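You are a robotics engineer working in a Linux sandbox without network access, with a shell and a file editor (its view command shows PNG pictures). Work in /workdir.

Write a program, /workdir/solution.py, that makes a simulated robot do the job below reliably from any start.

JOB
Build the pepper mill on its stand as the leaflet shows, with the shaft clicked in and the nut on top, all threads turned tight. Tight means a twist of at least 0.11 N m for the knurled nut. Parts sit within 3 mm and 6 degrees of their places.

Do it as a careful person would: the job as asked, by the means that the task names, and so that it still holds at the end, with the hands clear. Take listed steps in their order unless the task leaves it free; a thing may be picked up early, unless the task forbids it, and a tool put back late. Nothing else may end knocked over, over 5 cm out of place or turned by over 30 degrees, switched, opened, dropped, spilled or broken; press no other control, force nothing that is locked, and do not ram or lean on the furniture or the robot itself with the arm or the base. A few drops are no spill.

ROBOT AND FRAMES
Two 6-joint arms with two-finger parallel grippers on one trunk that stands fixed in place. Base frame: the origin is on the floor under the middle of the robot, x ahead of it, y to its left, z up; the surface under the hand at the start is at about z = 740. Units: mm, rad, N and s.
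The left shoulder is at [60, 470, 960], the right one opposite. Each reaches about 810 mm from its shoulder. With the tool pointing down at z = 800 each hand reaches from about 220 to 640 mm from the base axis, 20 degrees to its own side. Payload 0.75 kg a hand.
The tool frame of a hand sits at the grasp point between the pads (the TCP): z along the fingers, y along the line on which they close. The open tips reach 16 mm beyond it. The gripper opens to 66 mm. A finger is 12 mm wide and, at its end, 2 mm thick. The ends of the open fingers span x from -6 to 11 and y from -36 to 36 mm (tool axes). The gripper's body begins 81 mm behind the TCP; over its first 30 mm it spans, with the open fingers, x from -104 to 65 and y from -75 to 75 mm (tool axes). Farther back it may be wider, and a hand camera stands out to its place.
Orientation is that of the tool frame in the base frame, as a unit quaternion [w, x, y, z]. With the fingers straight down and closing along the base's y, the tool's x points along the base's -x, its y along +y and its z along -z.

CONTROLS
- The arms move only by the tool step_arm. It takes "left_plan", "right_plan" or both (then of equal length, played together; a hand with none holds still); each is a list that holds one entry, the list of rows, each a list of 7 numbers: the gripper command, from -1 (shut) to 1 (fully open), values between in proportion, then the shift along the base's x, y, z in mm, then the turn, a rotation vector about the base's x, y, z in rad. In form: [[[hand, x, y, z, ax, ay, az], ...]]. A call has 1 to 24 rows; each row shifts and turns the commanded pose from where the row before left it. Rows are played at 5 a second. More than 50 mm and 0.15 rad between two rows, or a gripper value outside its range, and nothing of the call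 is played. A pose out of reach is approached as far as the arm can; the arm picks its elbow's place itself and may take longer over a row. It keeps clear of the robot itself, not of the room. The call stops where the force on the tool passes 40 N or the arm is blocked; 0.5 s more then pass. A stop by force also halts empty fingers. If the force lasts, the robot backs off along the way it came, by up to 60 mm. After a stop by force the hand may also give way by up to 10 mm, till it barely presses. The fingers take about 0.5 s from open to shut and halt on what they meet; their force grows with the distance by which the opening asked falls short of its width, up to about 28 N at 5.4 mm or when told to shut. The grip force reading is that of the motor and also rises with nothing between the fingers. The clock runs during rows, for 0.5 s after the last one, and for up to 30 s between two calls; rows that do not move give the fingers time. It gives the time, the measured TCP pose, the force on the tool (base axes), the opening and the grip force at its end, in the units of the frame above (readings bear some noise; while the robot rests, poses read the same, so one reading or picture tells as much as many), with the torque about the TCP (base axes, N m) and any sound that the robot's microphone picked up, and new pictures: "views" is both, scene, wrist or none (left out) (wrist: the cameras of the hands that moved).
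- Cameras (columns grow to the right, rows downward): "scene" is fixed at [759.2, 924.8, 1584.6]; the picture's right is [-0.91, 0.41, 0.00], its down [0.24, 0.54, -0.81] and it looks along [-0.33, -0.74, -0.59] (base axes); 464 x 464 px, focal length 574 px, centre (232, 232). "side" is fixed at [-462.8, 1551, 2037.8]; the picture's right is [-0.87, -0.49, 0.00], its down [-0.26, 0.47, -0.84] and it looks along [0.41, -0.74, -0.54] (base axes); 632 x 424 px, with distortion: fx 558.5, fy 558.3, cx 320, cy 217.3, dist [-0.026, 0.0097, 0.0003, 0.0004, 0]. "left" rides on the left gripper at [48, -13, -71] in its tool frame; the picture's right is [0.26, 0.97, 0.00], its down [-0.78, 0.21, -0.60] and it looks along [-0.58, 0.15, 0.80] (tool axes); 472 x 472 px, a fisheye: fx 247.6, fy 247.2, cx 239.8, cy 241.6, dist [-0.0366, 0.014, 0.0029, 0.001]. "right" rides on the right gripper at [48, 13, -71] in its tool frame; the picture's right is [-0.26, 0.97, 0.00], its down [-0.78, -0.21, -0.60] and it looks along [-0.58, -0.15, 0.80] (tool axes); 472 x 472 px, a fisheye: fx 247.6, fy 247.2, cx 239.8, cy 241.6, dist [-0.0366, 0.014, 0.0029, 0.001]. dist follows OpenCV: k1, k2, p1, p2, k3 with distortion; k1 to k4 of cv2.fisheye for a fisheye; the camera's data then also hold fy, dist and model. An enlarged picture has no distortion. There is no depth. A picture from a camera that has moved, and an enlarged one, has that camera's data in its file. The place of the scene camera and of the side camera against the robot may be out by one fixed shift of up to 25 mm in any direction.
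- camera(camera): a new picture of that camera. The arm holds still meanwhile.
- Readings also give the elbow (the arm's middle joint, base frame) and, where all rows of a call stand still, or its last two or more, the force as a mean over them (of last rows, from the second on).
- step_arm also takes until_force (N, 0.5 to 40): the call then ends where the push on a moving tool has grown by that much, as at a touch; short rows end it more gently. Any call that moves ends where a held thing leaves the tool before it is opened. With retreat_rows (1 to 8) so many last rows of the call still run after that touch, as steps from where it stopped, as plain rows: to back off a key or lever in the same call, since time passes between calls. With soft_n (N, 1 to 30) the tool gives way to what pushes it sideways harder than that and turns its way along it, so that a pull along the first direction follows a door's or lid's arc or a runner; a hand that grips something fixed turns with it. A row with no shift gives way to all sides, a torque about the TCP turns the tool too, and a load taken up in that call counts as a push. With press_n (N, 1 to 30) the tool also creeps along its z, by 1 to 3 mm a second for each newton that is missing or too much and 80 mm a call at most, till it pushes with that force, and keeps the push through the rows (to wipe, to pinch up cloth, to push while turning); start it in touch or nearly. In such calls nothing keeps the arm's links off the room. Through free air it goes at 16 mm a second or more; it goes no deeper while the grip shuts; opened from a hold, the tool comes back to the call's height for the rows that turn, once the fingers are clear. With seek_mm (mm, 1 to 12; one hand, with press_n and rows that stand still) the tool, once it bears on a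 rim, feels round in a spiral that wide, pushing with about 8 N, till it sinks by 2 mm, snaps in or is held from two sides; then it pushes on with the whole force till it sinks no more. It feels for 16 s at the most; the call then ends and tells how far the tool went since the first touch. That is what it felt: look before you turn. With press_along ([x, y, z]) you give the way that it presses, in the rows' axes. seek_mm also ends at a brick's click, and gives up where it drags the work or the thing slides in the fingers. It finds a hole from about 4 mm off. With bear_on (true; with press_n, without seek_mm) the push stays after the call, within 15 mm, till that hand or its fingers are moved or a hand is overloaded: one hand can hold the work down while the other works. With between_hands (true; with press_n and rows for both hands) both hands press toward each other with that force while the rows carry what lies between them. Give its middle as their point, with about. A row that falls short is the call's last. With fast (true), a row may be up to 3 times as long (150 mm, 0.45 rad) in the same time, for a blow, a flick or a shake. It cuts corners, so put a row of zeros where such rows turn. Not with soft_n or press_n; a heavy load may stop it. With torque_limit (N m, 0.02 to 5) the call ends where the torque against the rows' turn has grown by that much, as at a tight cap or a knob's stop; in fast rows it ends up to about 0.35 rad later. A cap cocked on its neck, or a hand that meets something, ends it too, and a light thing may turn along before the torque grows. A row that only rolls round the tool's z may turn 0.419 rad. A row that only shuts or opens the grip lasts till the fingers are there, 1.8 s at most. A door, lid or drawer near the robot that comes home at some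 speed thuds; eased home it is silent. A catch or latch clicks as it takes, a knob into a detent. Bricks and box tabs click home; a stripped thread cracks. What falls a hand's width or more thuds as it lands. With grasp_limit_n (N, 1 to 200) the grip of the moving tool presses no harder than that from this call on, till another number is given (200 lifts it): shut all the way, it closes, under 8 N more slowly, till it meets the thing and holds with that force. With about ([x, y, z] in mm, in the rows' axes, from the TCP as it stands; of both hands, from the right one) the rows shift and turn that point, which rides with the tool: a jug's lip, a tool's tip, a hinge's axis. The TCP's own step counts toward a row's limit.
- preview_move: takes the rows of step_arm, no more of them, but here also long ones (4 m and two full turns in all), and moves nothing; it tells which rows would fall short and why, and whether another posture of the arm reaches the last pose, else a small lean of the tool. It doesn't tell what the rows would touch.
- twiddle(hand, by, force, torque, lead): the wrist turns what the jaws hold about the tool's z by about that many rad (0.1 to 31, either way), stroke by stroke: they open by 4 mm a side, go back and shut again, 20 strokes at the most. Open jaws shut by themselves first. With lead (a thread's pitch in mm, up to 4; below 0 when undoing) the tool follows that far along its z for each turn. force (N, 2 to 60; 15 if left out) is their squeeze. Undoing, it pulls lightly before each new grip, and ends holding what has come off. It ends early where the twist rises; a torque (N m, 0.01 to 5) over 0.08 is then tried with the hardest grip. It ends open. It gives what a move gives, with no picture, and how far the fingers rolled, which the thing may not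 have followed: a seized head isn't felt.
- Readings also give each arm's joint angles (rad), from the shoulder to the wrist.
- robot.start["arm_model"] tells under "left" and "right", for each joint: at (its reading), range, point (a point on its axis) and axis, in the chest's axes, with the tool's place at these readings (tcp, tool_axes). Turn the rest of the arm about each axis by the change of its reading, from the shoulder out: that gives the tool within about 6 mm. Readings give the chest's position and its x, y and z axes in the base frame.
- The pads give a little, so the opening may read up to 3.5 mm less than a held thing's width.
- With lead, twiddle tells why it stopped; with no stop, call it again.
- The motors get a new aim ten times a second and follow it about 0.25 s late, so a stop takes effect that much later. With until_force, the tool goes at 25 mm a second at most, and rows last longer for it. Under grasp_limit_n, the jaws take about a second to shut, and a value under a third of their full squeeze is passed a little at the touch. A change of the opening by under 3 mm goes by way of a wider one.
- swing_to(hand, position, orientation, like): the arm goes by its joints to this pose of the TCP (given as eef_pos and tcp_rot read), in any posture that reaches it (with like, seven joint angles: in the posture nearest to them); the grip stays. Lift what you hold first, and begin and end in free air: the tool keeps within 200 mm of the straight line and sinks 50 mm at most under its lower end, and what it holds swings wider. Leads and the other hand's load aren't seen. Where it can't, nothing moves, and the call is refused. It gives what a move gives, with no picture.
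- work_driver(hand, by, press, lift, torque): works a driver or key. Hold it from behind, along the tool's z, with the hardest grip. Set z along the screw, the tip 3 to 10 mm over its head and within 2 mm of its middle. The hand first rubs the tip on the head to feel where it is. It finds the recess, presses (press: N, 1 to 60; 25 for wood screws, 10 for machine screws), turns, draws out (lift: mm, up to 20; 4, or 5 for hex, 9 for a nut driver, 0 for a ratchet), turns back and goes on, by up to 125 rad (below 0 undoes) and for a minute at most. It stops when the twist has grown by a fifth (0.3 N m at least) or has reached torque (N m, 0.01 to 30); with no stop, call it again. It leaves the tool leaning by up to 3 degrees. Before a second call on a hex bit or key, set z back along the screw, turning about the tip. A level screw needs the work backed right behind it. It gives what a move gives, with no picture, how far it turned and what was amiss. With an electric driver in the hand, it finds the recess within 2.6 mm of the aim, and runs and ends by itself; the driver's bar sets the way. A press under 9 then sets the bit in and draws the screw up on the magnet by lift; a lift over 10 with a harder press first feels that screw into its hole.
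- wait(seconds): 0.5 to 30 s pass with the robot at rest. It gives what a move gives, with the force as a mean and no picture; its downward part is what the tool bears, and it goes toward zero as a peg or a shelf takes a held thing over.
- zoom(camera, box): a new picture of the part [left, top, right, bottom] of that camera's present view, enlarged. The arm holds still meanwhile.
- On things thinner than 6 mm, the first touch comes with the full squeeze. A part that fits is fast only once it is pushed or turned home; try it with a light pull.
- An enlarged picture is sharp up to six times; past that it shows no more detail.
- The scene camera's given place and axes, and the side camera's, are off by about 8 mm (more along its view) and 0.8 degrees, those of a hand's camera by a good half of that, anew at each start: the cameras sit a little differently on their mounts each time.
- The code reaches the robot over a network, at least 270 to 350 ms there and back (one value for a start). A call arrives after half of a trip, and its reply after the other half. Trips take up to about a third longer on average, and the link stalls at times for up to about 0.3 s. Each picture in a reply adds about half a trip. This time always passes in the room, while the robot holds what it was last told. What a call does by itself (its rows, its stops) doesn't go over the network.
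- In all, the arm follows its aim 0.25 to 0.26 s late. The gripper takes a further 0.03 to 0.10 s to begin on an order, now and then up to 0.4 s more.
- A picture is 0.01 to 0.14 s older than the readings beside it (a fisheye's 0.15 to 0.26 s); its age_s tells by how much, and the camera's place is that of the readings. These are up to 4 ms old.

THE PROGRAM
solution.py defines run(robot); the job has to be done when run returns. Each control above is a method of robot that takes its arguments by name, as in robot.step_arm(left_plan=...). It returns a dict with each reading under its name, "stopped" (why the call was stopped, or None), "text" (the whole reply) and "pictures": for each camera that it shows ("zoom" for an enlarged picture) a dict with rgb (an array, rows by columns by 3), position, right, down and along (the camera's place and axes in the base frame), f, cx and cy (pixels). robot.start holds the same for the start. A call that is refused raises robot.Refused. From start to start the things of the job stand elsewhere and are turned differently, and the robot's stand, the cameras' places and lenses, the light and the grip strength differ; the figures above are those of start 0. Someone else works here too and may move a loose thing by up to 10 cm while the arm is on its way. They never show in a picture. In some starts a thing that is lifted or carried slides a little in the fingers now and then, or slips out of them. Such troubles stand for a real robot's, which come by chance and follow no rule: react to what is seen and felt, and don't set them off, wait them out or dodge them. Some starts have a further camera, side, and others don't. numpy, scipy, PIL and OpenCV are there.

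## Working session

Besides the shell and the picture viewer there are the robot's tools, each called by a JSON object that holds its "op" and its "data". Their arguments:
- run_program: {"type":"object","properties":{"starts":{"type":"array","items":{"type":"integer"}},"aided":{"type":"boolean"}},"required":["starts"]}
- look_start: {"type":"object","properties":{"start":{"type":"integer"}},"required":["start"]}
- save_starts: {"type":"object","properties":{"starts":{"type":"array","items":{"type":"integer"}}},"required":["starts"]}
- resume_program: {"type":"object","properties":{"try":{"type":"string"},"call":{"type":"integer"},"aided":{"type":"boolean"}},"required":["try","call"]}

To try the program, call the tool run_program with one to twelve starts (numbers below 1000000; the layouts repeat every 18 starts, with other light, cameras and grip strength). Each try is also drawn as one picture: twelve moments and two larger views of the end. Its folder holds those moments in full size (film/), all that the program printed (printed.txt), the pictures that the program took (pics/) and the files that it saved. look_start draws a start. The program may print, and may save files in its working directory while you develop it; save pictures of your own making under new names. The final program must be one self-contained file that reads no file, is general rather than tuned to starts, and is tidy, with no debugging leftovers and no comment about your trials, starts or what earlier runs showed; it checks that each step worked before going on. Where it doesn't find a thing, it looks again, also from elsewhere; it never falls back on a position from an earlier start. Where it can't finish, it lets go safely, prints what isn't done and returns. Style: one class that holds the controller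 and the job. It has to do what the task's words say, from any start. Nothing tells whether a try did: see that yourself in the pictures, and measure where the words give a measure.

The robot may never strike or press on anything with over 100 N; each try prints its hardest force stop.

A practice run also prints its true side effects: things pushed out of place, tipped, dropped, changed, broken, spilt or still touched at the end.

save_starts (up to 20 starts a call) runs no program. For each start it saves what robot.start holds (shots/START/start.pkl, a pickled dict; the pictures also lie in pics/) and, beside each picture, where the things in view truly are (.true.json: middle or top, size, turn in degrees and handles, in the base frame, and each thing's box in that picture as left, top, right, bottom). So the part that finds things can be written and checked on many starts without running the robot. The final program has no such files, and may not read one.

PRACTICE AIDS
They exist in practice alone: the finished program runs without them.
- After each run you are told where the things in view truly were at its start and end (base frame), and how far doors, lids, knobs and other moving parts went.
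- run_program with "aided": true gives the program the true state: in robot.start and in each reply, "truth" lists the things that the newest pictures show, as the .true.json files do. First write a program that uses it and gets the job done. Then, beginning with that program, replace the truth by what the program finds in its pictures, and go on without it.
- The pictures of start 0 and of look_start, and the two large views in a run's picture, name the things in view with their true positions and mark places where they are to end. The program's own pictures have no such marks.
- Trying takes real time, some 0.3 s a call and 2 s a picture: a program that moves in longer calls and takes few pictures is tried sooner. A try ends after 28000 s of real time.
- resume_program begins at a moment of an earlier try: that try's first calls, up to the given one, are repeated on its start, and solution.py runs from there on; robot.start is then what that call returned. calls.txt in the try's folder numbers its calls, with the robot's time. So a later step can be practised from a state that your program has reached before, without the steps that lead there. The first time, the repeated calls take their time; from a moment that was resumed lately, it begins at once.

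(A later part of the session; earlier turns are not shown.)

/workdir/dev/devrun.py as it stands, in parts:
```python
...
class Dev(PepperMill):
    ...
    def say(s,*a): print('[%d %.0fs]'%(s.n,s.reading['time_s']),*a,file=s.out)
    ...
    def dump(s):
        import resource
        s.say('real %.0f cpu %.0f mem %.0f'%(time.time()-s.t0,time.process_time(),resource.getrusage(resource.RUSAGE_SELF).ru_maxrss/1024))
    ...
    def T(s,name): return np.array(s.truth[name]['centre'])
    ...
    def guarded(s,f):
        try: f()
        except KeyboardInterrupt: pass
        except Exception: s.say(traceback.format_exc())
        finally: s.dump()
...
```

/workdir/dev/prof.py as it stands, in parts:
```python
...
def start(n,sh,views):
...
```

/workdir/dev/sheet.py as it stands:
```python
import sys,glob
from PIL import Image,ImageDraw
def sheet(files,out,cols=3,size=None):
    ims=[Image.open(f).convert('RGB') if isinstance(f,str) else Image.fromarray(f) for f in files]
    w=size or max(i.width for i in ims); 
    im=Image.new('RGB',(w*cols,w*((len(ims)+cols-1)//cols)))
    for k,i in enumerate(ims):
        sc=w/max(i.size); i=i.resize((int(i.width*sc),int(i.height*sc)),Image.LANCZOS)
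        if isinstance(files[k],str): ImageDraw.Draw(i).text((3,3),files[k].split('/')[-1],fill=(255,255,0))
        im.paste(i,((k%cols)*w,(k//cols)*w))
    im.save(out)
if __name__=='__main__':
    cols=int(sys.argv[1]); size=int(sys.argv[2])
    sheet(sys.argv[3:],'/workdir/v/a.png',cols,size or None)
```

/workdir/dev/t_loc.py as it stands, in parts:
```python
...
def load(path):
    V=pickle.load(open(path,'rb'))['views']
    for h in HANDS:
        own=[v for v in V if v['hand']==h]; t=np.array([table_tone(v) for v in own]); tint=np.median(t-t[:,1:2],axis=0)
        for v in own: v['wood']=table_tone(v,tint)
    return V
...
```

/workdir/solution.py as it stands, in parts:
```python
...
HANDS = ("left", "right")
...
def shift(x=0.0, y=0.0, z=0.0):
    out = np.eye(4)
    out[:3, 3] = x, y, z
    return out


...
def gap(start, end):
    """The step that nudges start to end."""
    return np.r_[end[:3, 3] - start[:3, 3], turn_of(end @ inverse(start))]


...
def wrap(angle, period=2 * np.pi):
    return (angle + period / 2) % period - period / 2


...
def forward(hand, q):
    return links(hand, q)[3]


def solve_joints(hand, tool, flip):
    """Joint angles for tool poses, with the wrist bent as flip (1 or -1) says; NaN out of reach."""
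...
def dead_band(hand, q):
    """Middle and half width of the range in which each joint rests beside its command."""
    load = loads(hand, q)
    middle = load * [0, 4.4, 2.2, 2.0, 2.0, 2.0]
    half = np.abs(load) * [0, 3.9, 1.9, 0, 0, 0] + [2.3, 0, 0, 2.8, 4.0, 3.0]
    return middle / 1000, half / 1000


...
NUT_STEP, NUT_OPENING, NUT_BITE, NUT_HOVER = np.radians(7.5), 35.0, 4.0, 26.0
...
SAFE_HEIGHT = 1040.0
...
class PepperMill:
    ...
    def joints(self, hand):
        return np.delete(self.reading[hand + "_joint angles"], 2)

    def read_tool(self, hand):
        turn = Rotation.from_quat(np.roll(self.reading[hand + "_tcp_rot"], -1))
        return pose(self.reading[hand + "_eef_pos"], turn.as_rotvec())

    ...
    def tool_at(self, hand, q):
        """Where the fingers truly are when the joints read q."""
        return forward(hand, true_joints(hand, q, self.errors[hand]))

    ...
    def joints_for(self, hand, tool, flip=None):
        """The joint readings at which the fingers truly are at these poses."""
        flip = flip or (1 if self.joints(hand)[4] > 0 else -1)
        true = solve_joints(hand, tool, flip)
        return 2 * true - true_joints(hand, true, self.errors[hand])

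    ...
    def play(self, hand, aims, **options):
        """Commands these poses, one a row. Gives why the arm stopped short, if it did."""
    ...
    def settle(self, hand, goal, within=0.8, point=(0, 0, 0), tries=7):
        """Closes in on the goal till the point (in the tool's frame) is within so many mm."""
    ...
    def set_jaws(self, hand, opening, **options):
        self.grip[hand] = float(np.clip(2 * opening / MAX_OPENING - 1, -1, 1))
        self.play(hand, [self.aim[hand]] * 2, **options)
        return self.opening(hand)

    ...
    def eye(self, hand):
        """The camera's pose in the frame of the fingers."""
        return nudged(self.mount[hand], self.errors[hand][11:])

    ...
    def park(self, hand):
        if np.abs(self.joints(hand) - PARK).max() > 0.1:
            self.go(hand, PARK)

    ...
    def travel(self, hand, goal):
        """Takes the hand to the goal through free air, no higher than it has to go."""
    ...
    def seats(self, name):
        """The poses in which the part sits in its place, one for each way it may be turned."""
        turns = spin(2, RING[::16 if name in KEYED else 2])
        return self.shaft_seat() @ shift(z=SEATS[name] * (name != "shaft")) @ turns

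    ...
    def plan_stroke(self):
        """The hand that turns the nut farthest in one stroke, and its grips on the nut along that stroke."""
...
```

```bash
cd /workdir; cat dev/settle.py; W=170 dev/lg 030_start48 "nut grip|stroke|TROUBLE" | head -40
```

```text
import sys; sys.path.insert(0,'/workdir/dev')
from devrun import *
class S(Dev):
    def line(s,hand,goal,stride=14.0,free=True):
        q0=s.joints(hand); r=super().line(hand,goal,stride,free)
        if s.talk:
            want=s.joints_for(hand,goal); got=s.joints_for(hand,s.tool(hand))
            s.say('  ',gap(goal,s.tool(hand))[:3].round(1),'moved',((s.joints(hand)-q0)*1000).round().astype(int),'miss',((got-want)*1000).round().astype(int),'drift',(s.drift[hand]*1000).round().astype(int).tolist())
        return r
def run(robot):
    d=S(robot); d.talk=False
    st=48 if abs(robot.start['left_eef_pos'][0]-X48)<0.5 else 42
    ck=pickle.load(open('/workdir/runs/030_start%d/put_nut.ck'%st,'rb'))
    for k in ('errors','places','built','ground','table_level','wood'): setattr(d,k,ck[k])
    def go():
        hand,grips=d.plan_stroke(); seat=d.seats('nut')[0]
        g=d.ground; d.ground=None
        for h in HANDS:
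            d.play(h,[shift(z=max(0,SAFE_HEIGHT+20-d.aim[h][2,3]))@d.aim[h]]); d.park(h)
        d.ground=g
        tools=seat@shift(z=NUT_HOVER)@grips
        d.travel(hand,tools[0]); d.say(hand,d.joints(hand)); d.set_jaws(hand,35)
        list(d.twists(hand,tools))
        tools=seat@shift(z=4)@grips
        for n in range(8):
            d.follow(hand,tools[-2::-1]); d.talk=True
            d.line(hand,tools[0],7); ok=d.settle(hand,tools[0],1.0); d.talk=False
            d.where(hand,'nut grip %s'%ok,tools[0])
            list(d.twists(hand,shift(z=-2)@tools))
    d.guarded(go)
[709 1147s] TROUBLE the nut cannot be set down in this grip
[764 1233s] stroke plan left 17 41.99999999999997
[780 1262s] nut grip left [544.1 83.4 990.4] [-0.2 -0. -1.3 0.3 0.2 -0.2] F [15.7, -20.0, 2.7] M [0.2, 0.07, 0.15] o 34.5 0.0
[785 1272s] stroke 0.0 [-0.01 0.03 -0.03 -0.05] strain 0.00 nut z 4.0 tilt 0 yaw 127.0 shaft [553.0, 77.0, 862.0] 0 174.0 tip-nut [-5.1 2.6 3.6] o 20.5 30.4
[788 1278s] nut grip left [544.7 83.2 989.9] [0.4 -0.2 -1.5 -0. -0.1 0.5] F [6.4, -8.7, -2.8] M [0.01, 0.1, 0.04] o 35.5 0.2
[793 1287s] stroke 0.3 [-0.02 0.04 0.05 -0.01] strain 0.00 nut z 4.0 tilt 0 yaw 7.0 shaft [553.0, 78.0, 862.0] 0 174.0 tip-nut [-4.8 1. 6.2] o 20.5 30.1
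[803 1302s] nut grip left [544.4 82.6 1007.7] [0.1 -0.8 16.6 -1. -0.8 0.2] F [-5.7, 7.9, -4.6] M [-0.04, -0.08, -0.05] o 35.5 0.0
[804 1303s] TROUBLE the nut is not between the fingers
[818 1323s] stroke plan left 17 45.99999999999997
[841 1361s] nut grip left [541.6 83.8 989.2] [-0.8 1. -0.8 0.1 0.2 0.3] F [-10.0, 13.1, -3.9] M [-0.06, 0.0, -0.09] o 35.0 0.1
[846 1370s] stroke 0.0 [0.02 0.05 -0.02 0.01] strain 0.00 nut z 3.0 tilt 0 yaw -113.0 shaft [553.0, 77.0, 862.0] 0 174.0 tip-nut [-5.9 4.3 2.9] o 20.5 30.1
[849 1376s] nut grip left [542.6 82.3 989.4] [0.2 -0.4 -0.3 0.1 0.1 0.2] F [3.5, -6.1, 4.2] M [0.19, 0.03, 0.21] o 35.5 0.1
[854 1386s] stroke 0.3 [0.02 0.06 0.03 -0.08] strain 0.00 nut z 3.0 tilt 0 yaw 127.0 shaft [553.0, 77.0, 862.0] 0 174.0 tip-nut [-6. 4.1 3.6] o 20.5 29.7
[857 1392s] nut grip left [542.2 82. 990.] [-0.2 -0.7 0.6 0. -0.2 0.2] F [2.8, -4.7, 4.3] M [0.07, 0.2, 0.23] o 35.5 0.0
[862 1401s] stroke 0.7 [0.02 -0.02 0.02 -0.1] strain 0.00 nut z 3.0 tilt 0 yaw 7.0 shaft [553.0, 78.0, 862.0] 0 174.0 tip-nut [-6.7 4.1 2.9] o 20.5 30.0
[865 1408s] nut grip left [542.6 83.1 990.2] [0.2 0.3 1. -0.1 -0.1 0.5] F [-9.7, 15.2, -3.0] M [-0.2, -0.03, -0.18] o 35.5 0.1
[870 1417s] stroke 1.0 [-0.01 0. -0.06 0.] strain 0.00 nut z 3.0 tilt 0 yaw -113.0 shaft [553.0, 77.0, 862.0] 0 174.0 tip-nut [-6. 3.2 3.2] o 20.5 29.6
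[873 1423s] nut grip left [542.9 82.5 988.8] [0.5 -0.3 -0.1 0. -0.1 0.3] F [-13.1, 18.4, -4.5] M [-0.2, -0.04, -0.24] o 35.5 0.1
[878 1432s] stroke 1.3 [-0.03 -0.02 -0.01 -0.05] strain 0.00 nut z 2.0 tilt 0 yaw 127.0 shaft [553.0, 77.0, 862.0] 0 174.0 tip-nut [-6.1 3.7 3.2] o 20.5 29.8
[884 1442s] nut grip left [542.9 83.1 989.4] [0.5 0.4 0.7 -0.2 -0.3 0.3] F [-13.0, 18.5, -3.4] M [-0.12, -0.2, -0.18] o 35.5 0.1
[889 1451s] stroke 1.7 [0. -0. 0.02 -0.03] strain 0.00 nut z 2.0 tilt 0 yaw 7.0 shaft [553.0, 77.0, 862.0] 0 174.0 tip-nut [-6. 3.1 3.7] o 20.5 29.7
[892 1458s] nut grip left [542.5 82.5 988.8] [0.1 -0.3 0.4 0.1 0. 0.2] F [-13.8, 17.6, -4.0] M [-0.13, -0.15, -0.18] o 35.5 0.0
[897 1467s] stroke 2.0 [0.05 0.03 0.01 0.01] strain 0.00 nut z 2.0 tilt 0 yaw -113.0 shaft [553.0, 77.0, 862.0] 0 174.0 tip-nut [-5.9 3.8 2.7] o 20.5 30.0
[900 1473s] nut grip left [542.3 82.8 987.9] [-0.1 0. -0.2 -0.1 0. 0.] F [-8.7, 12.0, -0.2] M [-0.12, 0.06, -0.07] o 35.4 0.0
[905 1482s] stroke 2.3 [0.03 -0. -0.01 0.04] strain 0.00 nut z 2.0 tilt 0 yaw 127.0 shaft [553.0, 77.0, 862.0] 0 174.0 tip-nut [-6. 3.8 2.] o 20.5 30.5
[915 1496s] nut grip left [542.1 82.9 988.6] [-0.3 0.2 0.7 -0.2 -0.1 0.1] F [15.9, -21.7, 2.5] M [0.23, 0.06, 0.23] o 35.5 0.1
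[920 1505s] stroke 2.7 [0.04 0.01 -0.03 -0.04] strain 0.00 nut z 1.0 tilt 0 yaw 8.0 shaft [554.0, 77.0, 862.0] 0 174.0 tip-nut [-6.7 4.2 3.4] o 20.5 30.2
[923 1512s] nut grip left [541.9 82.4 988.2] [-0.5 -0.3 0.6 -0.1 -0.1 0.4] F [-11.8, 13.6, -1.6] M [0.06, 0.09, 0.15] o 35.5 0.1
[928 1520s] stroke 3.0 [-0.04 0.01 -0.03 -0.06] strain 0.00 nut z 1.0 tilt 0 yaw -112.0 shaft [553.0, 77.0, 862.0] 0 174.0 tip-nut [-6.7 3.6 3.4] o 20.5 29.9
[931 1527s] nut grip left [542.8 83.3 986.4] [0.4 0.5 -1. -0. -0.1 0.3] F [-0.6, 1.2, 1.9] M [-0.04, 0.07, -0.05] o 35.4 0.0
[936 1536s] stroke 3.3 [-0.01 -0.02 -0.01 0.01] strain 0.00 nut z 1.0 tilt 0 yaw 127.0 shaft [553.0, 77.0, 862.0] 0 174.0 tip-nut [-6.1 3.5 1.8] o 20.5 30.9
[939 1543s] nut grip left [542.3 82.9 986.5] [-0.1 0.2 -0.6 0.2 -0.1 0.] F [15.2, -20.1, 1.7] M [0.23, 0.1, 0.17] o 35.5 0.1
[944 1552s] stroke 3.7 [-0.02 0.02 -0.01 0.02] strain 0.00 nut z 1.0 tilt 0 yaw 7.0 shaft [553.0, 77.0, 862.0] 0 174.0 tip-nut [-6.2 4.3 2.2] o 20.5 30.4
[947 1558s] nut grip left [542.5 83.1 986.9] [0. 0.3 0.1 -0.1 0. 0.3] F [-13.4, 18.0, -4.0] M [-0.2, -0.11, -0.18] o 35.5 0.1
[952 1567s] stroke 4.0 [-0.02 -0.01 -0.01 -0.03] strain 0.00 nut z 0.0 tilt 0 yaw -113.0 shaft [553.0, 77.0, 862.0] 0 174.0 tip-nut [-6. 3.8 3.1] o 20.5 29.9
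[959 1578s] nut grip left [542.5 82.9 987.1] [0. 0.2 0.6 0.2 -0.1 0.] F [2.5, -5.9, 2.3] M [0.13, 0.14, 0.16] o 35.4 0.0
[964 1587s] stroke 4.3 [0.03 0.02 -0.02 0.12] strain 0.07 nut z 0.0 tilt 0 yaw 127.0 shaft [553.0, 77.0, 862.0] 0 174.0 tip-nut [-5.6 3.6 1.9] o 20.5 30.0
[967 1594s] nut grip left [542.6 82.6 986.6] [0.2 -0.1 0.4 0.1 0. 0.2] F [-12.1, 16.2, -2.4] M [-0.1, -0.09, -0.13] o 35.5 0.0
[972 1602s] stroke 4.7 [0.02 -0.01 0.01 -0.02] strain 0.00 nut z 0.0 tilt 0 yaw 7.0 shaft [553.0, 77.0, 862.0] 0 174.0 tip-nut [-5.7 3.9 2.8] o 20.5 30.2
[975 1609s] nut grip left [542.5 82.4 986.1] [0.1 -0.3 0.1 -0. -0.1 0.2] F [-14.3, 18.9, -3.5] M [-0.1, -0.17, -0.22] o 35.4 0.1
```

```bash
cd /workdir; python3 - <<'E'
s=open('dev/settle.py').read()
s=s.replace("""    st=48 if abs(robot.start['left_eef_pos'][0]-X48)<0.5 else 42
    ck=pickle.load(open('/workdir/runs/030_start%d/put_nut.ck'%st,'rb'))
""","""    cks=[pickle.load(open('/workdir/runs/030_start%d/put_nut.ck'%st,'rb')) for st in (42,48)]
    ck=min(cks,key=lambda c:np.linalg.norm(np.subtract(c['lens']['left']['position'],robot.start['pictures']['left']['position'])))
""")
open('dev/settle.py','w').write(s)
E
dev/mk; cp dev/settle.py solution.py; ls runs/030_start48/*.ck | head -50 | tr '\n' ' '; cat dev/lib.py | head -20
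```

```text
runs/030_start48/held_band.ck runs/030_start48/held_bush.ck runs/030_start48/held_foot.ck runs/030_start48/held_head.ck runs/030_start48/held_nut.ck runs/030_start48/held_plate.ck runs/030_start48/held_ring.ck runs/030_start48/held_shaft.ck runs/030_start48/held_shoulder.ck runs/030_start48/held_spring.ck runs/030_start48/held_waist.ck runs/030_start48/held_window.ck runs/030_start48/put_band.ck runs/030_start48/put_bush.ck runs/030_start48/put_foot.ck runs/030_start48/put_head.ck runs/030_start48/put_nut.ck runs/030_start48/put_plate.ck runs/030_start48/put_ring.ck runs/030_start48/put_shaft.ck runs/030_start48/put_shoulder.ck runs/030_start48/put_spring.ck runs/030_start48/put_waist.ck runs/030_start48/put_window.ck runs/030_start48/ready.ck runs/030_start48/screwed0.ck import sys,pickle,time,glob,os,json,traceback
sys.path.insert(0,'/workdir/dev')
for _f in sorted(glob.glob('/workdir/src/*.py')): pass
exec(compile(''.join(open(_f).read() for _f in sorted(glob.glob('/workdir/src/*.py'))),'/workdir/mill.py','exec'))

from sheet import sheet
np.set_printoptions(precision=2,suppress=True,linewidth=200)

def aligned(frame, axis):
    """The frame turned the shortest way till its z lies along the axis."""
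    normal = np.cross(frame[:3, 2], unit(axis))
    angle = np.arctan2(np.linalg.norm(normal), frame[:3, 2] @ unit(axis))
    normal = unit(normal) if np.linalg.norm(normal) > 1e-6 else frame[:3, 0]
    return nudged(frame, np.r_[0, 0, 0, normal * angle])


def yaw_of(frame):
    return np.arctan2(frame[1, 0] - frame[0, 1], frame[0, 0] + frame[1, 1])
```

{"op": "run_program", "data": {"starts": [42,48], "aided": true}}

```text
start 42: the program ran to its end; ended at 88 s after 51 calls; force stops 0; side effects: none; picture: runs/031_start42/film.png
truly, at the start (base frame, mm): mill stand middle [582.0, -17.0, 751.0], turned -94.0 degrees; grinding ring middle [587.0, -392.0, 747.0], turned -136.0 degrees; mill spring middle [500.0, -539.0, 751.0], turned -62.0 degrees; mill foot middle [493.0, 304.0, 770.0], turned -168.0 degrees; mill band middle [314.0, 369.0, 749.0], turned 65.0 degrees; mill waist middle [494.0, 394.0, 775.0], turned 75.0 degrees; mill window middle [330.0, 186.0, 754.0], turned 160.0 degrees; mill shoulder middle [312.0, -3.0, 755.0], turned 154.0 degrees; guide bush middle [326.0, -505.0, 748.0], turned 8.0 degrees; drive plate middle [485.0, -310.0, 756.0], turned -86.0 degrees; mill head middle [587.0, 308.0, 763.0], turned -13.0 degrees; mill shaft middle [498.0, -201.0, 860.0], turned -127.0 degrees; knurled nut middle [308.0, -150.0, 749.0], turned -39.0 degrees; mill works board middle [459.0, -330.0, 751.0], turned -90.0 degrees; mill body board middle [455.0, 260.0, 745.0], turned -90.0 degrees
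truly, at the end (base frame, mm): mill stand middle [582.0, -17.0, 751.0], turned -94.0 degrees; grinding ring middle [587.0, -392.0, 747.0], turned -136.0 degrees; mill spring middle [500.0, -539.0, 751.0], turned -62.0 degrees; mill foot middle [493.0, 304.0, 770.0], turned -168.0 degrees; mill band middle [314.0, 369.0, 749.0], turned 65.0 degrees; mill waist middle [494.0, 394.0, 775.0], turned 75.0 degrees; mill window middle [330.0, 186.0, 754.0], turned 160.0 degrees; mill shoulder middle [312.0, -3.0, 755.0], turned 154.0 degrees; guide bush middle [326.0, -505.0, 748.0], turned 8.0 degrees; drive plate middle [485.0, -310.0, 756.0], turned -86.0 degrees; mill head middle [587.0, 308.0, 763.0], turned -13.0 degrees; mill shaft middle [498.0, -201.0, 860.0], turned -127.0 degrees; knurled nut middle [308.0, -150.0, 749.0], turned -39.0 degrees; pepper mill leaflet middle [808.0, -84.0, 873.0], turned -90.0 degrees; mill body board middle [455.0, 260.0, 745.0], turned -90.0 degrees; mill works board middle [459.0, -330.0, 751.0], turned -90.0 degrees

start 48: the program ran to its end; ended at 130 s after 68 calls; force stops 0; side effects: none; picture: runs/031_start48/film.png
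truly, at the start (base frame, mm): mill stand middle [553.0, 77.0, 751.0], turned 88.0 degrees; grinding ring middle [350.0, -31.0, 747.0], turned 67.0 degrees; mill spring middle [435.0, -22.0, 751.0], turned 81.0 degrees; mill foot middle [591.0, 226.0, 760.0], turned -38.0 degrees; mill band middle [432.0, 392.0, 759.0], turned -169.0 degrees; mill waist middle [344.0, 110.0, 765.0], turned 25.0 degrees; mill window middle [585.0, 392.0, 754.0], turned -32.0 degrees; mill shoulder middle [465.0, 251.0, 763.0], turned -13.0 degrees; guide bush middle [494.0, -284.0, 758.0], turned 142.0 degrees; drive plate middle [300.0, -297.0, 746.0], turned -130.0 degrees; mill head middle [320.0, 442.0, 763.0], turned -107.0 degrees; mill shaft middle [556.0, -404.0, 850.0], turned -47.0 degrees; knurled nut middle [362.0, -253.0, 759.0], turned -65.0 degrees; mill body board middle [455.0, 410.0, 745.0], turned -90.0 degrees; mill works board middle [450.0, -246.0, 751.0], turned -87.0 degrees
truly, at the end (base frame, mm): mill stand middle [553.0, 77.0, 751.0], turned 88.0 degrees; grinding ring middle [350.0, -31.0, 747.0], turned 67.0 degrees; mill spring middle [435.0, -22.0, 751.0], turned 81.0 degrees; mill foot middle [591.0, 226.0, 760.0], turned -38.0 degrees; mill band middle [432.0, 392.0, 759.0], turned -169.0 degrees; mill waist middle [344.0, 110.0, 765.0], turned 25.0 degrees; mill window middle [585.0, 392.0, 754.0], turned -32.0 degrees; mill shoulder middle [465.0, 251.0, 763.0], turned -13.0 degrees; guide bush middle [494.0, -284.0, 758.0], turned 142.0 degrees; drive plate middle [300.0, -297.0, 746.0], turned -130.0 degrees; mill head middle [320.0, 442.0, 763.0], turned -107.0 degrees; mill shaft middle [556.0, -404.0, 850.0], turned -47.0 degrees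; knurled nut middle [362.0, -253.0, 759.0], turned -65.0 degrees; pepper mill leaflet middle [794.0, -9.0, 873.0], turned -87.0 degrees; checked napkin middle [411.0, -582.0, 755.0], its own corners [[436.0, -549.0, 741.0], [472.0, -675.0, 741.0], [437.0, -539.0, 749.0], [352.0, -487.0, 741.0]], 31% lying open; mill body board middle [455.0, 410.0, 745.0], turned -90.0 degrees
```

```bash
cd /workdir; cut -c1-210 runs/031_start42/log.txt | head -40; cut -c1-210 runs/031_start48/log.txt | head -48
```

```text
[8 12s] right [ 0.6   0.86  0.6   0.47  1.06 -0.81]
[13 21s]    [-0.5  0.5 -0.7] moved [  0   5 -18   2  15   3] miss [ 1  5 -9 -2  8  1] drift [[1, 0, 1, 0, 0, 0], [0, 2, 0, -3, 0, 0]]
[13 21s] nut grip True right [583.8 -26.5 982.6] [-0.5  0.5 -0.7 -0.2  0.1  0.2] F [-19.1, -10.9, -3.4] M [0.07, -0.27, -0.14] o 35.0 0.0
[17 28s]    [ 0.7  0.2 -0.9] moved [ 0  3 -7  3  9 -4] miss [-1  1  4  6 -7 -7] drift [[1, 0, 8, 0, 0, 0], [0, 1, 0, -1, -10, 0]]
[17 28s] nut grip True right [585.  -26.9 982.4] [ 0.7  0.2 -0.9  0.2 -0.1  0. ] F [-17.5, -12.5, -2.5] M [0.11, -0.28, -0.18] o 35.0 0.2
[21 36s]    [-0.6 -0.5 -1.1] moved [  3 -14  35   2 -26 -11] miss [ 0 -5 13  0 -7 -5] drift [[0, -3, -1, 0, -4, 1], [0, 6, 8, -2, -1, 0]]
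[22 37s]    [-1.3 -0.2  3.1] moved [ 0 -4 -9 -2  8  4] miss [ 2 -9  6 -4  1  0] drift [[0, -3, 2, -1, -4, 1], [0, 1, 8, -2, -1, -1]]
[23 38s]    [0.7 0.8 0.7] moved [ -2  16 -21   0   6   5] miss [  1   8 -19  -5   9   6] drift [[1, -3, -7, -1, 1, 1], [0, 5, 8, -6, -1, 1]]
[24 40s]    [ 0.9  0.5 -1.8] moved [ 0 -2 14  9 -9 -7] miss [-1  7 -7  5  1 -2] drift [[0, 1, -7, -1, 2, 0], [0, 5, 4, -2, -1, 1]]
[25 41s]    [ 1.3 -0.2  0.3] moved [  0  -3   0 -11   0   2] miss [ 0  3 -7 -6  0 -2] drift [[0, 3, -7, -4, 2, 0], [0, 5, 0, -2, -1, 0]]
[26 42s]    [-0.6 -0.3  1.2] moved [ 0 -9 13  7 -4  0] miss [ 0 -8 13  5 -8 -5] drift [[0, -2, -7, -4, 2, 0], [0, 5, 8, 1, -1, -3]]
[26 42s] nut grip True right [583.7 -27.3 984.5] [-0.6 -0.3  1.2  0.2 -0.1 -0. ] F [14.9, 9.7, -0.7] M [-0.06, 0.0, 0.03] o 35.0 0.0
[30 50s]    [-0.9 -0.5 -3.2] moved [ -4  17 -30   7  20   5] miss [-1  4 -2  0  8  3] drift [[1, -2, 1, -4, 2, -1], [0, 0, 8, -3, -2, -1]]
[31 51s]    [ 0.5 -0.3 -2. ] moved [ 0  0  0  2 -9 -5] miss [-1  1  4  1 -4 -2] drift [[1, -1, 1, -4, 0, -2], [-1, 0, 10, -3, -2, -1]]
[32 52s]    [ 0.2 -0.3  1.1] moved [ 0 -5  0  0  0  2] miss [-1 -3  4  2 -4 -2] drift [[1, -3, 4, -3, 0, -2], [-1, 0, 10, -3, -5, -2]]
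[32 52s] nut grip True right [584.6 -27.3 984.4] [ 0.2 -0.3  1.1  0.1 -0.1 -0.1] F [5.9, 4.4, -3.3] M [0.17, -0.21, -0.1] o 35.0 0.1
[36 60s]    [ 0.4  0.6 -0.5] moved [ -2  12 -28   4  19  -3] miss [  0   8 -14  -1   9   0] drift [[1, -3, 3, -3, 0, -1], [-1, 2, 10, -5, -5, -2]]
[36 60s] nut grip True right [584.7 -26.5 982.8] [ 0.4  0.6 -0.5 -0.1  0.   0.3] F [-18.2, -12.8, -3.7] M [0.14, -0.24, -0.16] o 35.0 0.0
[40 67s]    [ 0.4 -0.2 -0.4] moved [ 0  3 -8  4  5  0] miss [-1  2 -2  3  1 -1] drift [[0, -3, 4, -2, 0, -2], [-2, 3, 10, -5, -5, -3]]
[40 67s] nut grip True right [584.7 -27.2 982.9] [ 0.4 -0.2 -0.4  0.1  0.1  0. ] F [-0.8, -2.5, 0.7] M [0.01, 0.0, 0.03] o 35.0 0.2
[44 75s]    [-0.3  0.   1.1] moved [ -2   9 -21  -4  18   5] miss [  0   5 -14  -3  14   4] drift [[0, -3, 0, -4, 0, -3], [-2, 3, 10, -4, 0, -1]]
[44 75s] nut grip True right [584.1 -27.  984.4] [-0.3  0.   1.1 -0.2  0.1  0.2] F [-17.0, -11.8, -4.6] M [0.18, -0.16, -0.08] o 35.0 0.0
[48 83s]    [ 0.4  1.  -1.5] moved [ -4  -2  16  19 -13 -23] miss [-1  4  0 10 -5 -5] drift [[1, -1, -8, -4, -3, 2], [-2, 7, 10, -5, 3, -1]]
[49 84s]    [ 0.5 -0.1  0.4] moved [ 0 -5  2 -5  4  6] miss [-1  0 -1  3 -1  0] drift [[1, -1, -8, -2, -3, 2], [-2, 7, 10, -5, 2, -1]]
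[49 84s] nut grip True right [584.8 -27.1 983.7] [ 0.5 -0.1  0.4  0.2  0.  -0.1] F [0.6, -0.4, -5.5] M [0.22, -0.2, -0.12] o 35.0 0.1
[51 88s] real 95 cpu 1 mem 119
[8 12s] left [ 0.92  0.86  0.59 -0.76  1.4   1.27]
[15 26s]    [ 0.7 -0.6 -1.1] moved [ 2  0 -4 -7  3  1] miss [ 0  7 -8 -3  1  3] drift [[0, 4, -4, 2, 1, 0], [0, 4, -5, 0, 0, 1]]
[16 27s]    [ 0.  -0.6 -2.4] moved [ 0  0  4  1 -1 -3] miss [ 1  6 -3 -1  1 -4] drift [[0, 8, -4, 2, 1, -3], [0, 4, -6, 0, 0, 1]]
[17 28s]    [-0.6 -0.5 -0.9] moved [ 0 -8  9  2 -4  2] miss [ 1  0  3  1 -2 -1] drift [[1, 7, -4, 2, 0, -3], [0, 4, -5, 0, 0, 0]]
[17 28s] nut grip True left [542.7  82.4 988.9] [-0.6 -0.5 -0.9  0.1  0.1 -0.2] F [14.8, -20.9, 1.6] M [0.22, 0.05, 0.13] o 35.0 0.0
[23 41s]    [ 0.1  0.4 -1.3] moved [  0  13 -28   0  18   1] miss [  0   7 -10   1   9   0] drift [[1, 7, -1, 1, 0, -3], [0, 4, -5, 1, 0, 0]]
[23 41s] nut grip True left [543.3  83.4 988.5] [ 0.1  0.4 -1.3  0.1  0.2  0.4] F [-13.5, 19.0, -4.0] M [-0.1, -0.15, -0.19] o 35.0 0.0
[29 54s]    [0.6 0.  0.5] moved [  2  12 -27  -8  16   4] miss [  0   7 -15  -1   9  -2] drift [[1, 7, -1, 4, 0, -3], [-2, 4, -5, 1, 0, -3]]
[29 54s] nut grip True left [543.8  83.  990.2] [ 0.6  0.   0.5  0.  -0.   0.3] F [-12.3, 17.3, -3.5] M [-0.21, 0.0, -0.21] o 35.0 0.0
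[35 66s]    [-0.3  0.3 -1.1] moved [ -2  14 -26   7  16  -4] miss [-1  4 -6  5  6  2] drift [[0, 7, 4, 3, 0, -1], [-1, 0, -5, 4, -2, 2]]
[35 66s] nut grip True left [543.   83.3 988.7] [-0.3  0.3 -1.1 -0.2  0.3  0.4] F [-13.1, 18.4, -3.9] M [-0.12, -0.21, -0.22] o 35.0 0.0
[41 79s]    [-0.5 -0.2 -1.1] moved [  0   5 -13  -1   7   2] miss [ 1 -5 14 -4 -8  8] drift [[1, 7, 22, 2, 0, 3], [0, -9, -5, 1, -13, 5]]
[41 79s] nut grip True left [542.8  82.8 988.7] [-0.5 -0.2 -1.1 -0.  -0.2 -0.1] F [-9.9, 11.9, -1.9] M [-0.04, -0.1, -0.14] o 35.0 0.0
[47 91s]    [-0.8  0.1 -2.3] moved [ 0 -3  5  7  0  3] miss [0 2 1 3 3 3] drift [[1, 9, 17, 2, 2, 3], [-1, -5, -4, 3, -11, 4]]
[48 92s]    [ 1.3 -2.3 11.3] moved [  2 -14 -10  -9 -10   0] miss [  1 -14  -7  -3 -11   2] drift [[1, 1, 13, 0, -4, 5], [-1, -5, -4, 3, -11, 4]]
[49 94s]    [-1.   2.5 -6.3] moved [-2 19 14  3 19 -3] miss [-1  7  5  0 10 -4] drift [[1, 1, 13, 0, -4, 2], [-1, 0, -1, 3, -5, 4]]
[50 95s]    [ 0.2 -1.  -0.7] moved [  2  -2 -11  -1  -9   5] miss [ 2  7 -9 -3  3  3] drift [[1, 5, 8, 0, -2, 2], [0, 0, -1, 3, -5, 5]]
[51 96s]    [-1.5  0.4 -1.1] moved [  0 -10  20   1  -3  -2] miss [ 1 -3  9  0  1  0] drift [[1, 3, 8, 0, -2, 2], [0, 0, 5, 3, -5, 5]]
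[52 97s]    [-0.6 -0.6 -0.5] moved [ 0  0 -2  2 -9  4] miss [ 1 -4 10 -1 -7  6] drift [[2, 3, 14, 0, -6, 2], [0, -3, 5, 3, -5, 6]]
[52 97s] nut grip True left [542.6  82.3 989.2] [-0.6 -0.6 -0.5 -0.1 -0.1 -0.1] F [-8.4, 10.5, -1.1] M [-0.07, 0.06, -0.01] o 35.0 0.0
[58 110s]    [-0.3  0.5  0.2] moved [ 4  0  2 -9  9  9] miss [  1   7 -13  -1  13  -2] drift [[2, 7, 7, 4, 2, 2], [-1, 0, -3, 3, -4, -1]]
[58 110s] nut grip True left [542.9  83.5 990. ] [-0.3  0.5  0.2  0.2  0.1  0.4] F [16.4, -20.1, 2.2] M [0.09, 0.21, 0.17] o 35.0 0.1
[64 123s]    [ 0.3  0.1 -0.1] moved [  0   9 -16   0  11  -4] miss [ 0  5 -8 -2  5  0] drift [[2, 7, 6, 3, 2, 2], [-1, 0, -3, 2, -3, 3]]
[64 123s] nut grip True left [543.5  83.1 989.7] [ 0.3  0.1 -0.1  0.1 -0.   0.2] F [-7.4, 8.5, -0.9] M [0.03, -0.06, 0.02] o 35.0 0.0
[68 130s] real 140 cpu 1 mem 119
```

```bash
cd /workdir; cat > dev/settle.py <<'E'
import sys; sys.path.insert(0,'/workdir/dev')
from devrun import *
def slopes_of(hand,q):
    t=forward(hand,q)
    return np.array([gap(t,f) for f in forward(hand,q+np.eye(6)*1e-3)]).T*np.c_[[1,1,1,150,150,150]]*1e3
class S(Dev):
    var='A'
    def fused(s,hand):
        q=s.joints(hand); J=slopes_of(hand,q)[:3]
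        return q+np.linalg.pinv(J)@(s.read_tool(hand)-forward(hand,q))[:3,3]
    def tool(s,hand):
        return s.tool_at(hand,s.fused(hand)) if s.var in 'CD' else super().tool(hand)
    def follow(self, hand, tools, free=True):
        if self.var=='A': return super().follow(hand,tools,free)
        here = self.joints_for(hand, self.tool(hand))
        path = self.joints_for(hand, np.asarray(tools))
        read = solve_joints(hand, self.read_tool(hand), np.sign(here[4])) if self.var=='B' else self.fused(hand)
        path = read + wrap(np.vstack([here, path]) - here)
        way = np.clip(np.diff(path, axis=0) / 0.0008, -1, 1)
        way = np.vstack([way[:1], way])
        middle, half = dead_band(hand, path)
        drift = self.drift[hand]
        command = path - middle + way * half - (drift[0] * (1 - way) + drift[1] * (1 + way)) / 2
        stopped = self.play(hand, forward(hand, command[0 if len(tools) > 1 else 1:]))
        if free and not stopped:
            miss = wrap(self.joints_for(hand, self.tool(hand)) - here - (path[-1] - read))
            if self.var in 'BD':
                J=slopes_of(hand,here); miss=np.linalg.solve(J.T@J+70**2*np.eye(6),J.T@J@miss)
            drift += 0.6 * np.clip(miss, -0.015, 0.015) * np.maximum([-way[-1], way[-1]], 0)
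        return stopped
    def line(s,hand,goal,stride=14.0,free=True):
        r=super().line(hand,goal,stride,free)
        s.errs.append(round(float(np.linalg.norm(gap(goal,s.tool(hand))[:3])),1))
        s.noise.append(np.r_[solve_joints(hand,s.read_tool(hand),1)-s.joints(hand),(s.read_tool(hand)-forward(hand,s.joints(hand)))[:3,3]/1000]*1000)
        return r
def run(robot):
    d=S(robot); d.errs=[]; d.noise=[]
    cks=[pickle.load(open('/workdir/runs/030_start%d/put_nut.ck'%st,'rb')) for st in (42,48)]
    ck=min(cks,key=lambda c:np.linalg.norm(np.subtract(c['lens']['left']['position'],robot.start['pictures']['left']['position'])))
    for k in ('errors','places','built','ground','table_level','wood'): setattr(d,k,ck[k])
    def go():
        hand,grips=d.plan_stroke(); seat=d.seats('nut')[0]
        g=d.ground; d.ground=None
        for h in HANDS:
            d.play(h,[shift(z=max(0,SAFE_HEIGHT+20-d.aim[h][2,3]))@d.aim[h]]); d.park(h)
        d.ground=g
        tools=seat@shift(z=NUT_HOVER)@grips[:9]
        d.travel(hand,tools[0]); d.say(hand,d.joints(hand)); d.set_jaws(hand,35)
        d.follow(hand,tools)
        for var in 'ABCD':
            d.var=var; d.drift[hand]*=0; log=[]
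            for n in range(12):
                tools=seat@shift(z=6-0.3*n)@grips[:9]
                d.follow(hand,tools[-2::-1]); d.errs=[]
                d.line(hand,tools[0],7); ok=d.settle(hand,tools[0],0.7); log.append(d.errs)
                d.follow(hand,(shift(z=-2)@tools)[1:],False)
            d.say(var,sum(map(len,log)),log,(d.drift[hand]*1000).round().tolist())
        d.say(np.mean(d.noise,0),np.std(d.noise,0))
    d.guarded(go)
E
cp dev/settle.py solution.py
```

```text
(no output)
```

{"op": "run_program", "data": {"starts": [42,48]}}

```text
start 42: the program ran to its end; ended at 497 s after 303 calls; force stops 0; side effects: none; picture: runs/032_start42/film.png
truly, at the start (base frame, mm): mill stand middle [582.0, -17.0, 751.0], turned -94.0 degrees; grinding ring middle [587.0, -392.0, 747.0], turned -136.0 degrees; mill spring middle [500.0, -539.0, 751.0], turned -62.0 degrees; mill foot middle [493.0, 304.0, 770.0], turned -168.0 degrees; mill band middle [314.0, 369.0, 749.0], turned 65.0 degrees; mill waist middle [494.0, 394.0, 775.0], turned 75.0 degrees; mill window middle [330.0, 186.0, 754.0], turned 160.0 degrees; mill shoulder middle [312.0, -3.0, 755.0], turned 154.0 degrees; guide bush middle [326.0, -505.0, 748.0], turned 8.0 degrees; drive plate middle [485.0, -310.0, 756.0], turned -86.0 degrees; mill head middle [587.0, 308.0, 763.0], turned -13.0 degrees; mill shaft middle [498.0, -201.0, 860.0], turned -127.0 degrees; knurled nut middle [308.0, -150.0, 749.0], turned -39.0 degrees; mill works board middle [459.0, -330.0, 751.0], turned -90.0 degrees; mill body board middle [455.0, 260.0, 745.0], turned -90.0 degrees
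truly, at the end (base frame, mm): mill stand middle [582.0, -17.0, 751.0], turned -94.0 degrees; grinding ring middle [587.0, -392.0, 747.0], turned -136.0 degrees; mill spring middle [500.0, -539.0, 751.0], turned -62.0 degrees; mill foot middle [493.0, 304.0, 770.0], turned -168.0 degrees; mill band middle [314.0, 369.0, 749.0], turned 65.0 degrees; mill waist middle [494.0, 394.0, 775.0], turned 75.0 degrees; mill window middle [330.0, 186.0, 754.0], turned 160.0 degrees; mill shoulder middle [312.0, -3.0, 755.0], turned 154.0 degrees; guide bush middle [326.0, -505.0, 748.0], turned 8.0 degrees; drive plate middle [485.0, -310.0, 756.0], turned -86.0 degrees; mill head middle [587.0, 308.0, 763.0], turned -13.0 degrees; mill shaft middle [498.0, -201.0, 860.0], turned -127.0 degrees; knurled nut middle [308.0, -150.0, 749.0], turned -39.0 degrees; pepper mill leaflet middle [808.0, -84.0, 873.0], turned -90.0 degrees; mill body board middle [455.0, 260.0, 745.0], turned -90.0 degrees; mill works board middle [459.0, -330.0, 751.0], turned -90.0 degrees

start 48: the program ran to its end; ended at 491 s after 312 calls; force stops 0; side effects: none; picture: runs/032_start48/film.png
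truly, at the start (base frame, mm): mill stand middle [553.0, 77.0, 751.0], turned 88.0 degrees; grinding ring middle [350.0, -31.0, 747.0], turned 67.0 degrees; mill spring middle [435.0, -22.0, 751.0], turned 81.0 degrees; mill foot middle [591.0, 226.0, 760.0], turned -38.0 degrees; mill band middle [432.0, 392.0, 759.0], turned -169.0 degrees; mill waist middle [344.0, 110.0, 765.0], turned 25.0 degrees; mill window middle [585.0, 392.0, 754.0], turned -32.0 degrees; mill shoulder middle [465.0, 251.0, 763.0], turned -13.0 degrees; guide bush middle [494.0, -284.0, 758.0], turned 142.0 degrees; drive plate middle [300.0, -297.0, 746.0], turned -130.0 degrees; mill head middle [320.0, 442.0, 763.0], turned -107.0 degrees; mill shaft middle [556.0, -404.0, 850.0], turned -47.0 degrees; knurled nut middle [362.0, -253.0, 759.0], turned -65.0 degrees; mill body board middle [455.0, 410.0, 745.0], turned -90.0 degrees; mill works board middle [450.0, -246.0, 751.0], turned -87.0 degrees
truly, at the end (base frame, mm): mill stand middle [553.0, 77.0, 751.0], turned 88.0 degrees; grinding ring middle [350.0, -31.0, 747.0], turned 67.0 degrees; mill spring middle [435.0, -22.0, 751.0], turned 81.0 degrees; mill foot middle [591.0, 226.0, 760.0], turned -38.0 degrees; mill band middle [432.0, 392.0, 759.0], turned -169.0 degrees; mill waist middle [344.0, 110.0, 765.0], turned 25.0 degrees; mill window middle [585.0, 392.0, 754.0], turned -32.0 degrees; mill shoulder middle [465.0, 251.0, 763.0], turned -13.0 degrees; guide bush middle [494.0, -284.0, 758.0], turned 142.0 degrees; drive plate middle [300.0, -297.0, 746.0], turned -130.0 degrees; mill head middle [320.0, 442.0, 763.0], turned -107.0 degrees; mill shaft middle [556.0, -404.0, 850.0], turned -47.0 degrees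; knurled nut middle [362.0, -253.0, 759.0], turned -65.0 degrees; pepper mill leaflet middle [794.0, -9.0, 873.0], turned -87.0 degrees; checked napkin middle [411.0, -582.0, 755.0], its own corners [[436.0, -549.0, 741.0], [472.0, -675.0, 741.0], [437.0, -539.0, 749.0], [352.0, -487.0, 741.0]], 31% lying open; mill body board middle [455.0, 410.0, 745.0], turned -90.0 degrees
```

```bash
cd /workdir; cat runs/032_start42/log.txt runs/032_start48/log.txt | cut -c1-700
```

```text
[8 12s] right [ 0.6   0.86  0.6   0.47  1.06 -0.81]
[84 138s] A 50 [[2.7, 2.5, 2.0, 1.6, 3.4, 3.7, 3.0, 0.5], [0.8], [6.2, 3.2, 2.7, 1.5, 2.0, 5.5, 1.3, 0.5], [1.9, 1.3, 9.3, 2.4, 1.6, 3.5, 1.5, 1.9], [1.4, 0.5], [0.5], [0.8], [1.4, 1.3, 1.5, 4.9, 2.2, 1.6, 0.9, 1.3], [1.2, 1.7, 3.0, 2.1, 2.3, 3.4, 1.4, 2.2], [1.0, 2.3, 0.8], [0.5], [0.5]] [[-2.0, 5.0, 0.0, -0.0, 1.0, -0.0], [-3.0, 5.0, -3.0, -1.0, -2.0, -3.0]]
[161 263s] B 53 [[1.2, 1.0, 0.6], [2.7, 0.9], [1.1, 1.3, 0.5], [1.9, 1.7, 1.3, 2.0, 1.8, 1.3, 0.7], [1.8, 2.9, 2.2, 1.5, 2.2, 2.3, 1.4, 1.2], [0.8, 0.8, 3.4, 2.1, 1.7, 0.6], [2.0, 2.3, 1.1, 3.7, 1.4, 1.0, 1.9, 9.1], [0.9], [1.1, 0.6], [7.5, 6.4, 5.1, 3.0, 4.7, 0.3], [0.8], [0.9, 4.5, 3.5, 1.1, 2.8, 0.5]] [[1.0, 8.0, -17.0, -3.0, 8.0, 4.0], [-1.0, 12.0, -18.0, -3.0, 7.0, 2.0]]
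[226 374s] C 41 [[1.6, 1.5, 0.9, 0.9], [1.9, 1.3, 0.6], [3.3, 1.8, 0.7], [2.6, 1.5, 1.1, 2.3, 1.2, 0.9], [0.7], [2.3, 1.2, 1.4, 0.4], [0.3], [1.6, 2.6, 2.4, 0.9], [0.8, 2.9, 0.7], [2.5, 2.7, 1.5, 1.1, 1.4, 0.4], [0.6], [2.2, 1.7, 1.5, 1.2, 1.0]] [[-0.0, 17.0, -23.0, -7.0, 13.0, 1.0], [-2.0, 13.0, -29.0, -5.0, 10.0, 5.0]]
[303 497s] D 53 [[1.1, 1.2, 0.9], [1.0, 1.3, 2.8, 3.6, 4.0, 3.3, 3.1, 0.2], [2.7, 4.5, 3.3, 3.3, 2.3, 0.6], [1.6, 2.0, 3.6, 1.1, 3.1, 3.0, 7.6, 8.0], [1.8, 1.2, 0.7], [1.6, 3.3, 2.0, 1.4, 2.1, 1.3, 1.4, 2.5], [1.1, 1.7, 3.8, 2.2, 1.7, 2.9, 0.6], [0.6], [1.4, 0.7], [4.8, 1.5, 2.9, 3.0, 0.5], [0.7], [0.4]] [[-2.0, 9.0, -23.0, -4.0, 11.0, 1.0], [-3.0, 15.0, -27.0, -3.0, 8.0, 2.0]]
[303 497s] [ 0.22 -0.08  0.61  0.92 -0.79  0.17 -0.11  0.22 -0.04] [0.57 1.45 2.88 1.4  2.09 1.42 0.25 0.27 0.5 ]
[303 497s] real 453 cpu 3 mem 119
[8 12s] left [ 0.92  0.85  0.61 -0.77  1.39  1.28]
[94 143s] A 60 [[2.8, 0.9], [1.4, 2.0, 1.3, 1.6, 1.7, 2.6, 0.6], [0.8], [1.3, 2.3, 1.0, 1.9, 1.2, 1.2, 0.5], [0.3], [0.3], [1.7, 3.9, 1.9, 3.4, 1.4, 5.7, 5.1, 1.6], [8.5, 2.4, 3.3, 2.0, 1.7, 0.3], [2.3, 2.5, 1.7, 3.6, 5.1, 5.5, 0.2], [4.3, 1.6, 2.4, 2.1, 7.9, 2.4, 0.8], [0.7, 1.4, 1.4, 4.4, 0.4], [1.9, 0.9, 2.2, 2.5, 1.4, 3.0, 4.8, 1.6]] [[0.0, 5.0, -10.0, 5.0, 4.0, -7.0], [-2.0, -1.0, 2.0, 6.0, 3.0, -0.0]]
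[171 264s] B 53 [[1.2, 2.7, 3.5, 6.0, 3.0, 3.4, 3.1, 1.8], [1.4, 2.0, 0.8], [3.0, 1.0, 1.0, 2.9, 1.4, 1.3, 5.3, 1.5], [0.7], [1.1, 0.7], [1.1, 3.2, 3.8, 1.8, 2.0, 2.1, 2.6, 2.5], [1.0, 3.3, 0.9, 2.2, 1.5, 4.8, 2.1, 6.8], [1.6, 1.7, 0.8], [4.5, 0.7], [0.2], [1.6, 2.2, 2.0, 2.3, 1.2, 0.8, 3.1, 2.2], [0.3]] [[-0.0, 8.0, 1.0, 3.0, -2.0, -3.0], [-2.0, 1.0, -8.0, 5.0, 2.0, -3.0]]
[237 373s] C 42 [[1.4, 0.9, 2.8, 3.0, 4.7, 0.6], [2.6, 4.5, 3.1, 4.4, 1.0, 1.4, 1.3, 1.8], [0.6], [5.4, 2.6, 10.5, 1.6, 1.5, 2.2, 1.8, 1.0], [0.7], [0.5], [1.3, 0.3], [1.1, 1.5, 1.0], [1.0, 1.8, 1.2, 0.9, 3.7, 0.9], [1.1, 2.2, 1.5, 0.8], [0.5], [0.7]] [[-2.0, 4.0, 0.0, 6.0, 0.0, -11.0], [-4.0, -0.0, -6.0, 8.0, 2.0, -10.0]]
[312 491s] D 51 [[1.0, 2.8, 1.1, 1.3, 1.8, 2.2, 1.0], [1.9, 3.6, 2.5, 1.0, 1.2, 3.4, 1.9, 3.0], [1.7, 1.9, 1.6, 1.8, 1.5, 1.3, 0.8], [1.0], [0.5], [1.0, 2.9, 0.8, 2.3, 1.9, 3.5, 1.2, 1.6], [2.6, 1.1, 1.4, 1.8, 2.1, 1.7, 1.6, 0.1], [0.8], [0.5], [1.4, 0.5], [4.3, 2.6, 2.8, 0.6], [2.4, 1.8, 0.5]] [[-2.0, 7.0, -10.0, 4.0, 3.0, -11.0], [-5.0, 5.0, -8.0, 4.0, 4.0, -8.0]]
[312 491s] [ 0.09  0.12  0.28 -0.9  -0.3   1.31  0.07  0.01 -0.04] [0.68 1.48 2.73 1.08 1.89 1.38 0.3  0.33 0.42]
[312 491s] real 449 cpu 3 mem 119
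```

```bash
cd /workdir; python3 - <<'E'
s=open('dev/settle.py').read()
s=s.replace("""        stopped = self.play(hand, forward(hand, command[0 if len(tools) > 1 else 1:]))
""","""        q0=self.joints(hand)
        stopped = self.play(hand, forward(hand, command[0 if len(tools) > 1 else 1:]))
        self.data.append(dict(q0=q0,q1=self.joints(hand),cmd=command[-1],n=len(tools),want=path[-1],way=way[-1],half=half[-1],middle=middle[-1],t=self.reading['time_s'],pose=self.read_tool(hand),F=self.reading[hand+'_force'],M=self.reading[hand+'_torque'])); pickle.dump(self.data,open('data.pkl','wb'))
""").replace("for var in 'ABCD'","for var in 'CC'").replace("d.errs=[]; d.noise=[]","d.errs=[]; d.noise=[]; d.data=[]")
open('dev/settle.py','w').write(s)
E
cp dev/settle.py solution.py
```

```text
(no output)
```

{"op": "run_program", "data": {"starts": [48], "aided": true}}

```text
start 48: the program ran to its end; ended at 288 s after 193 calls; force stops 0; side effects: none; picture: runs/033_start48/film.png
truly, at the start (base frame, mm): mill stand middle [553.0, 77.0, 751.0], turned 88.0 degrees; grinding ring middle [350.0, -31.0, 747.0], turned 67.0 degrees; mill spring middle [435.0, -22.0, 751.0], turned 81.0 degrees; mill foot middle [591.0, 226.0, 760.0], turned -38.0 degrees; mill band middle [432.0, 392.0, 759.0], turned -169.0 degrees; mill waist middle [344.0, 110.0, 765.0], turned 25.0 degrees; mill window middle [585.0, 392.0, 754.0], turned -32.0 degrees; mill shoulder middle [465.0, 251.0, 763.0], turned -13.0 degrees; guide bush middle [494.0, -284.0, 758.0], turned 142.0 degrees; drive plate middle [300.0, -297.0, 746.0], turned -130.0 degrees; mill head middle [320.0, 442.0, 763.0], turned -107.0 degrees; mill shaft middle [556.0, -404.0,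 850.0], turned -47.0 degrees; knurled nut middle [362.0, -253.0, 759.0], turned -65.0 degrees; mill body board middle [455.0, 410.0, 745.0], turned -90.0 degrees; mill works board middle [450.0, -246.0, 751.0], turned -87.0 degrees
truly, at the end (base frame, mm): mill stand middle [553.0, 77.0, 751.0], turned 88.0 degrees; grinding ring middle [350.0, -31.0, 747.0], turned 67.0 degrees; mill spring middle [435.0, -22.0, 751.0], turned 81.0 degrees; mill foot middle [591.0, 226.0, 760.0], turned -38.0 degrees; mill band middle [432.0, 392.0, 759.0], turned -169.0 degrees; mill waist middle [344.0, 110.0, 765.0], turned 25.0 degrees; mill window middle [585.0, 392.0, 754.0], turned -32.0 degrees; mill shoulder middle [465.0, 251.0, 763.0], turned -13.0 degrees; guide bush middle [494.0, -284.0, 758.0], turned 142.0 degrees; drive plate middle [300.0, -297.0, 746.0], turned -130.0 degrees; mill head middle [320.0, 442.0, 763.0], turned -107.0 degrees; mill shaft middle [556.0, -404.0, 850.0], turned -47.0 degrees; knurled nut middle [362.0, -253.0, 759.0], turned -65.0 degrees; pepper mill leaflet middle [794.0, -9.0, 873.0], turned -87.0 degrees; checked napkin middle [411.0, -582.0, 755.0], its own corners [[436.0, -549.0, 741.0], [472.0, -675.0, 741.0], [437.0, -539.0, 749.0], [352.0, -487.0, 741.0]], 31% lying open; mill body board middle [455.0, 410.0, 745.0], turned -90.0 degrees
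```

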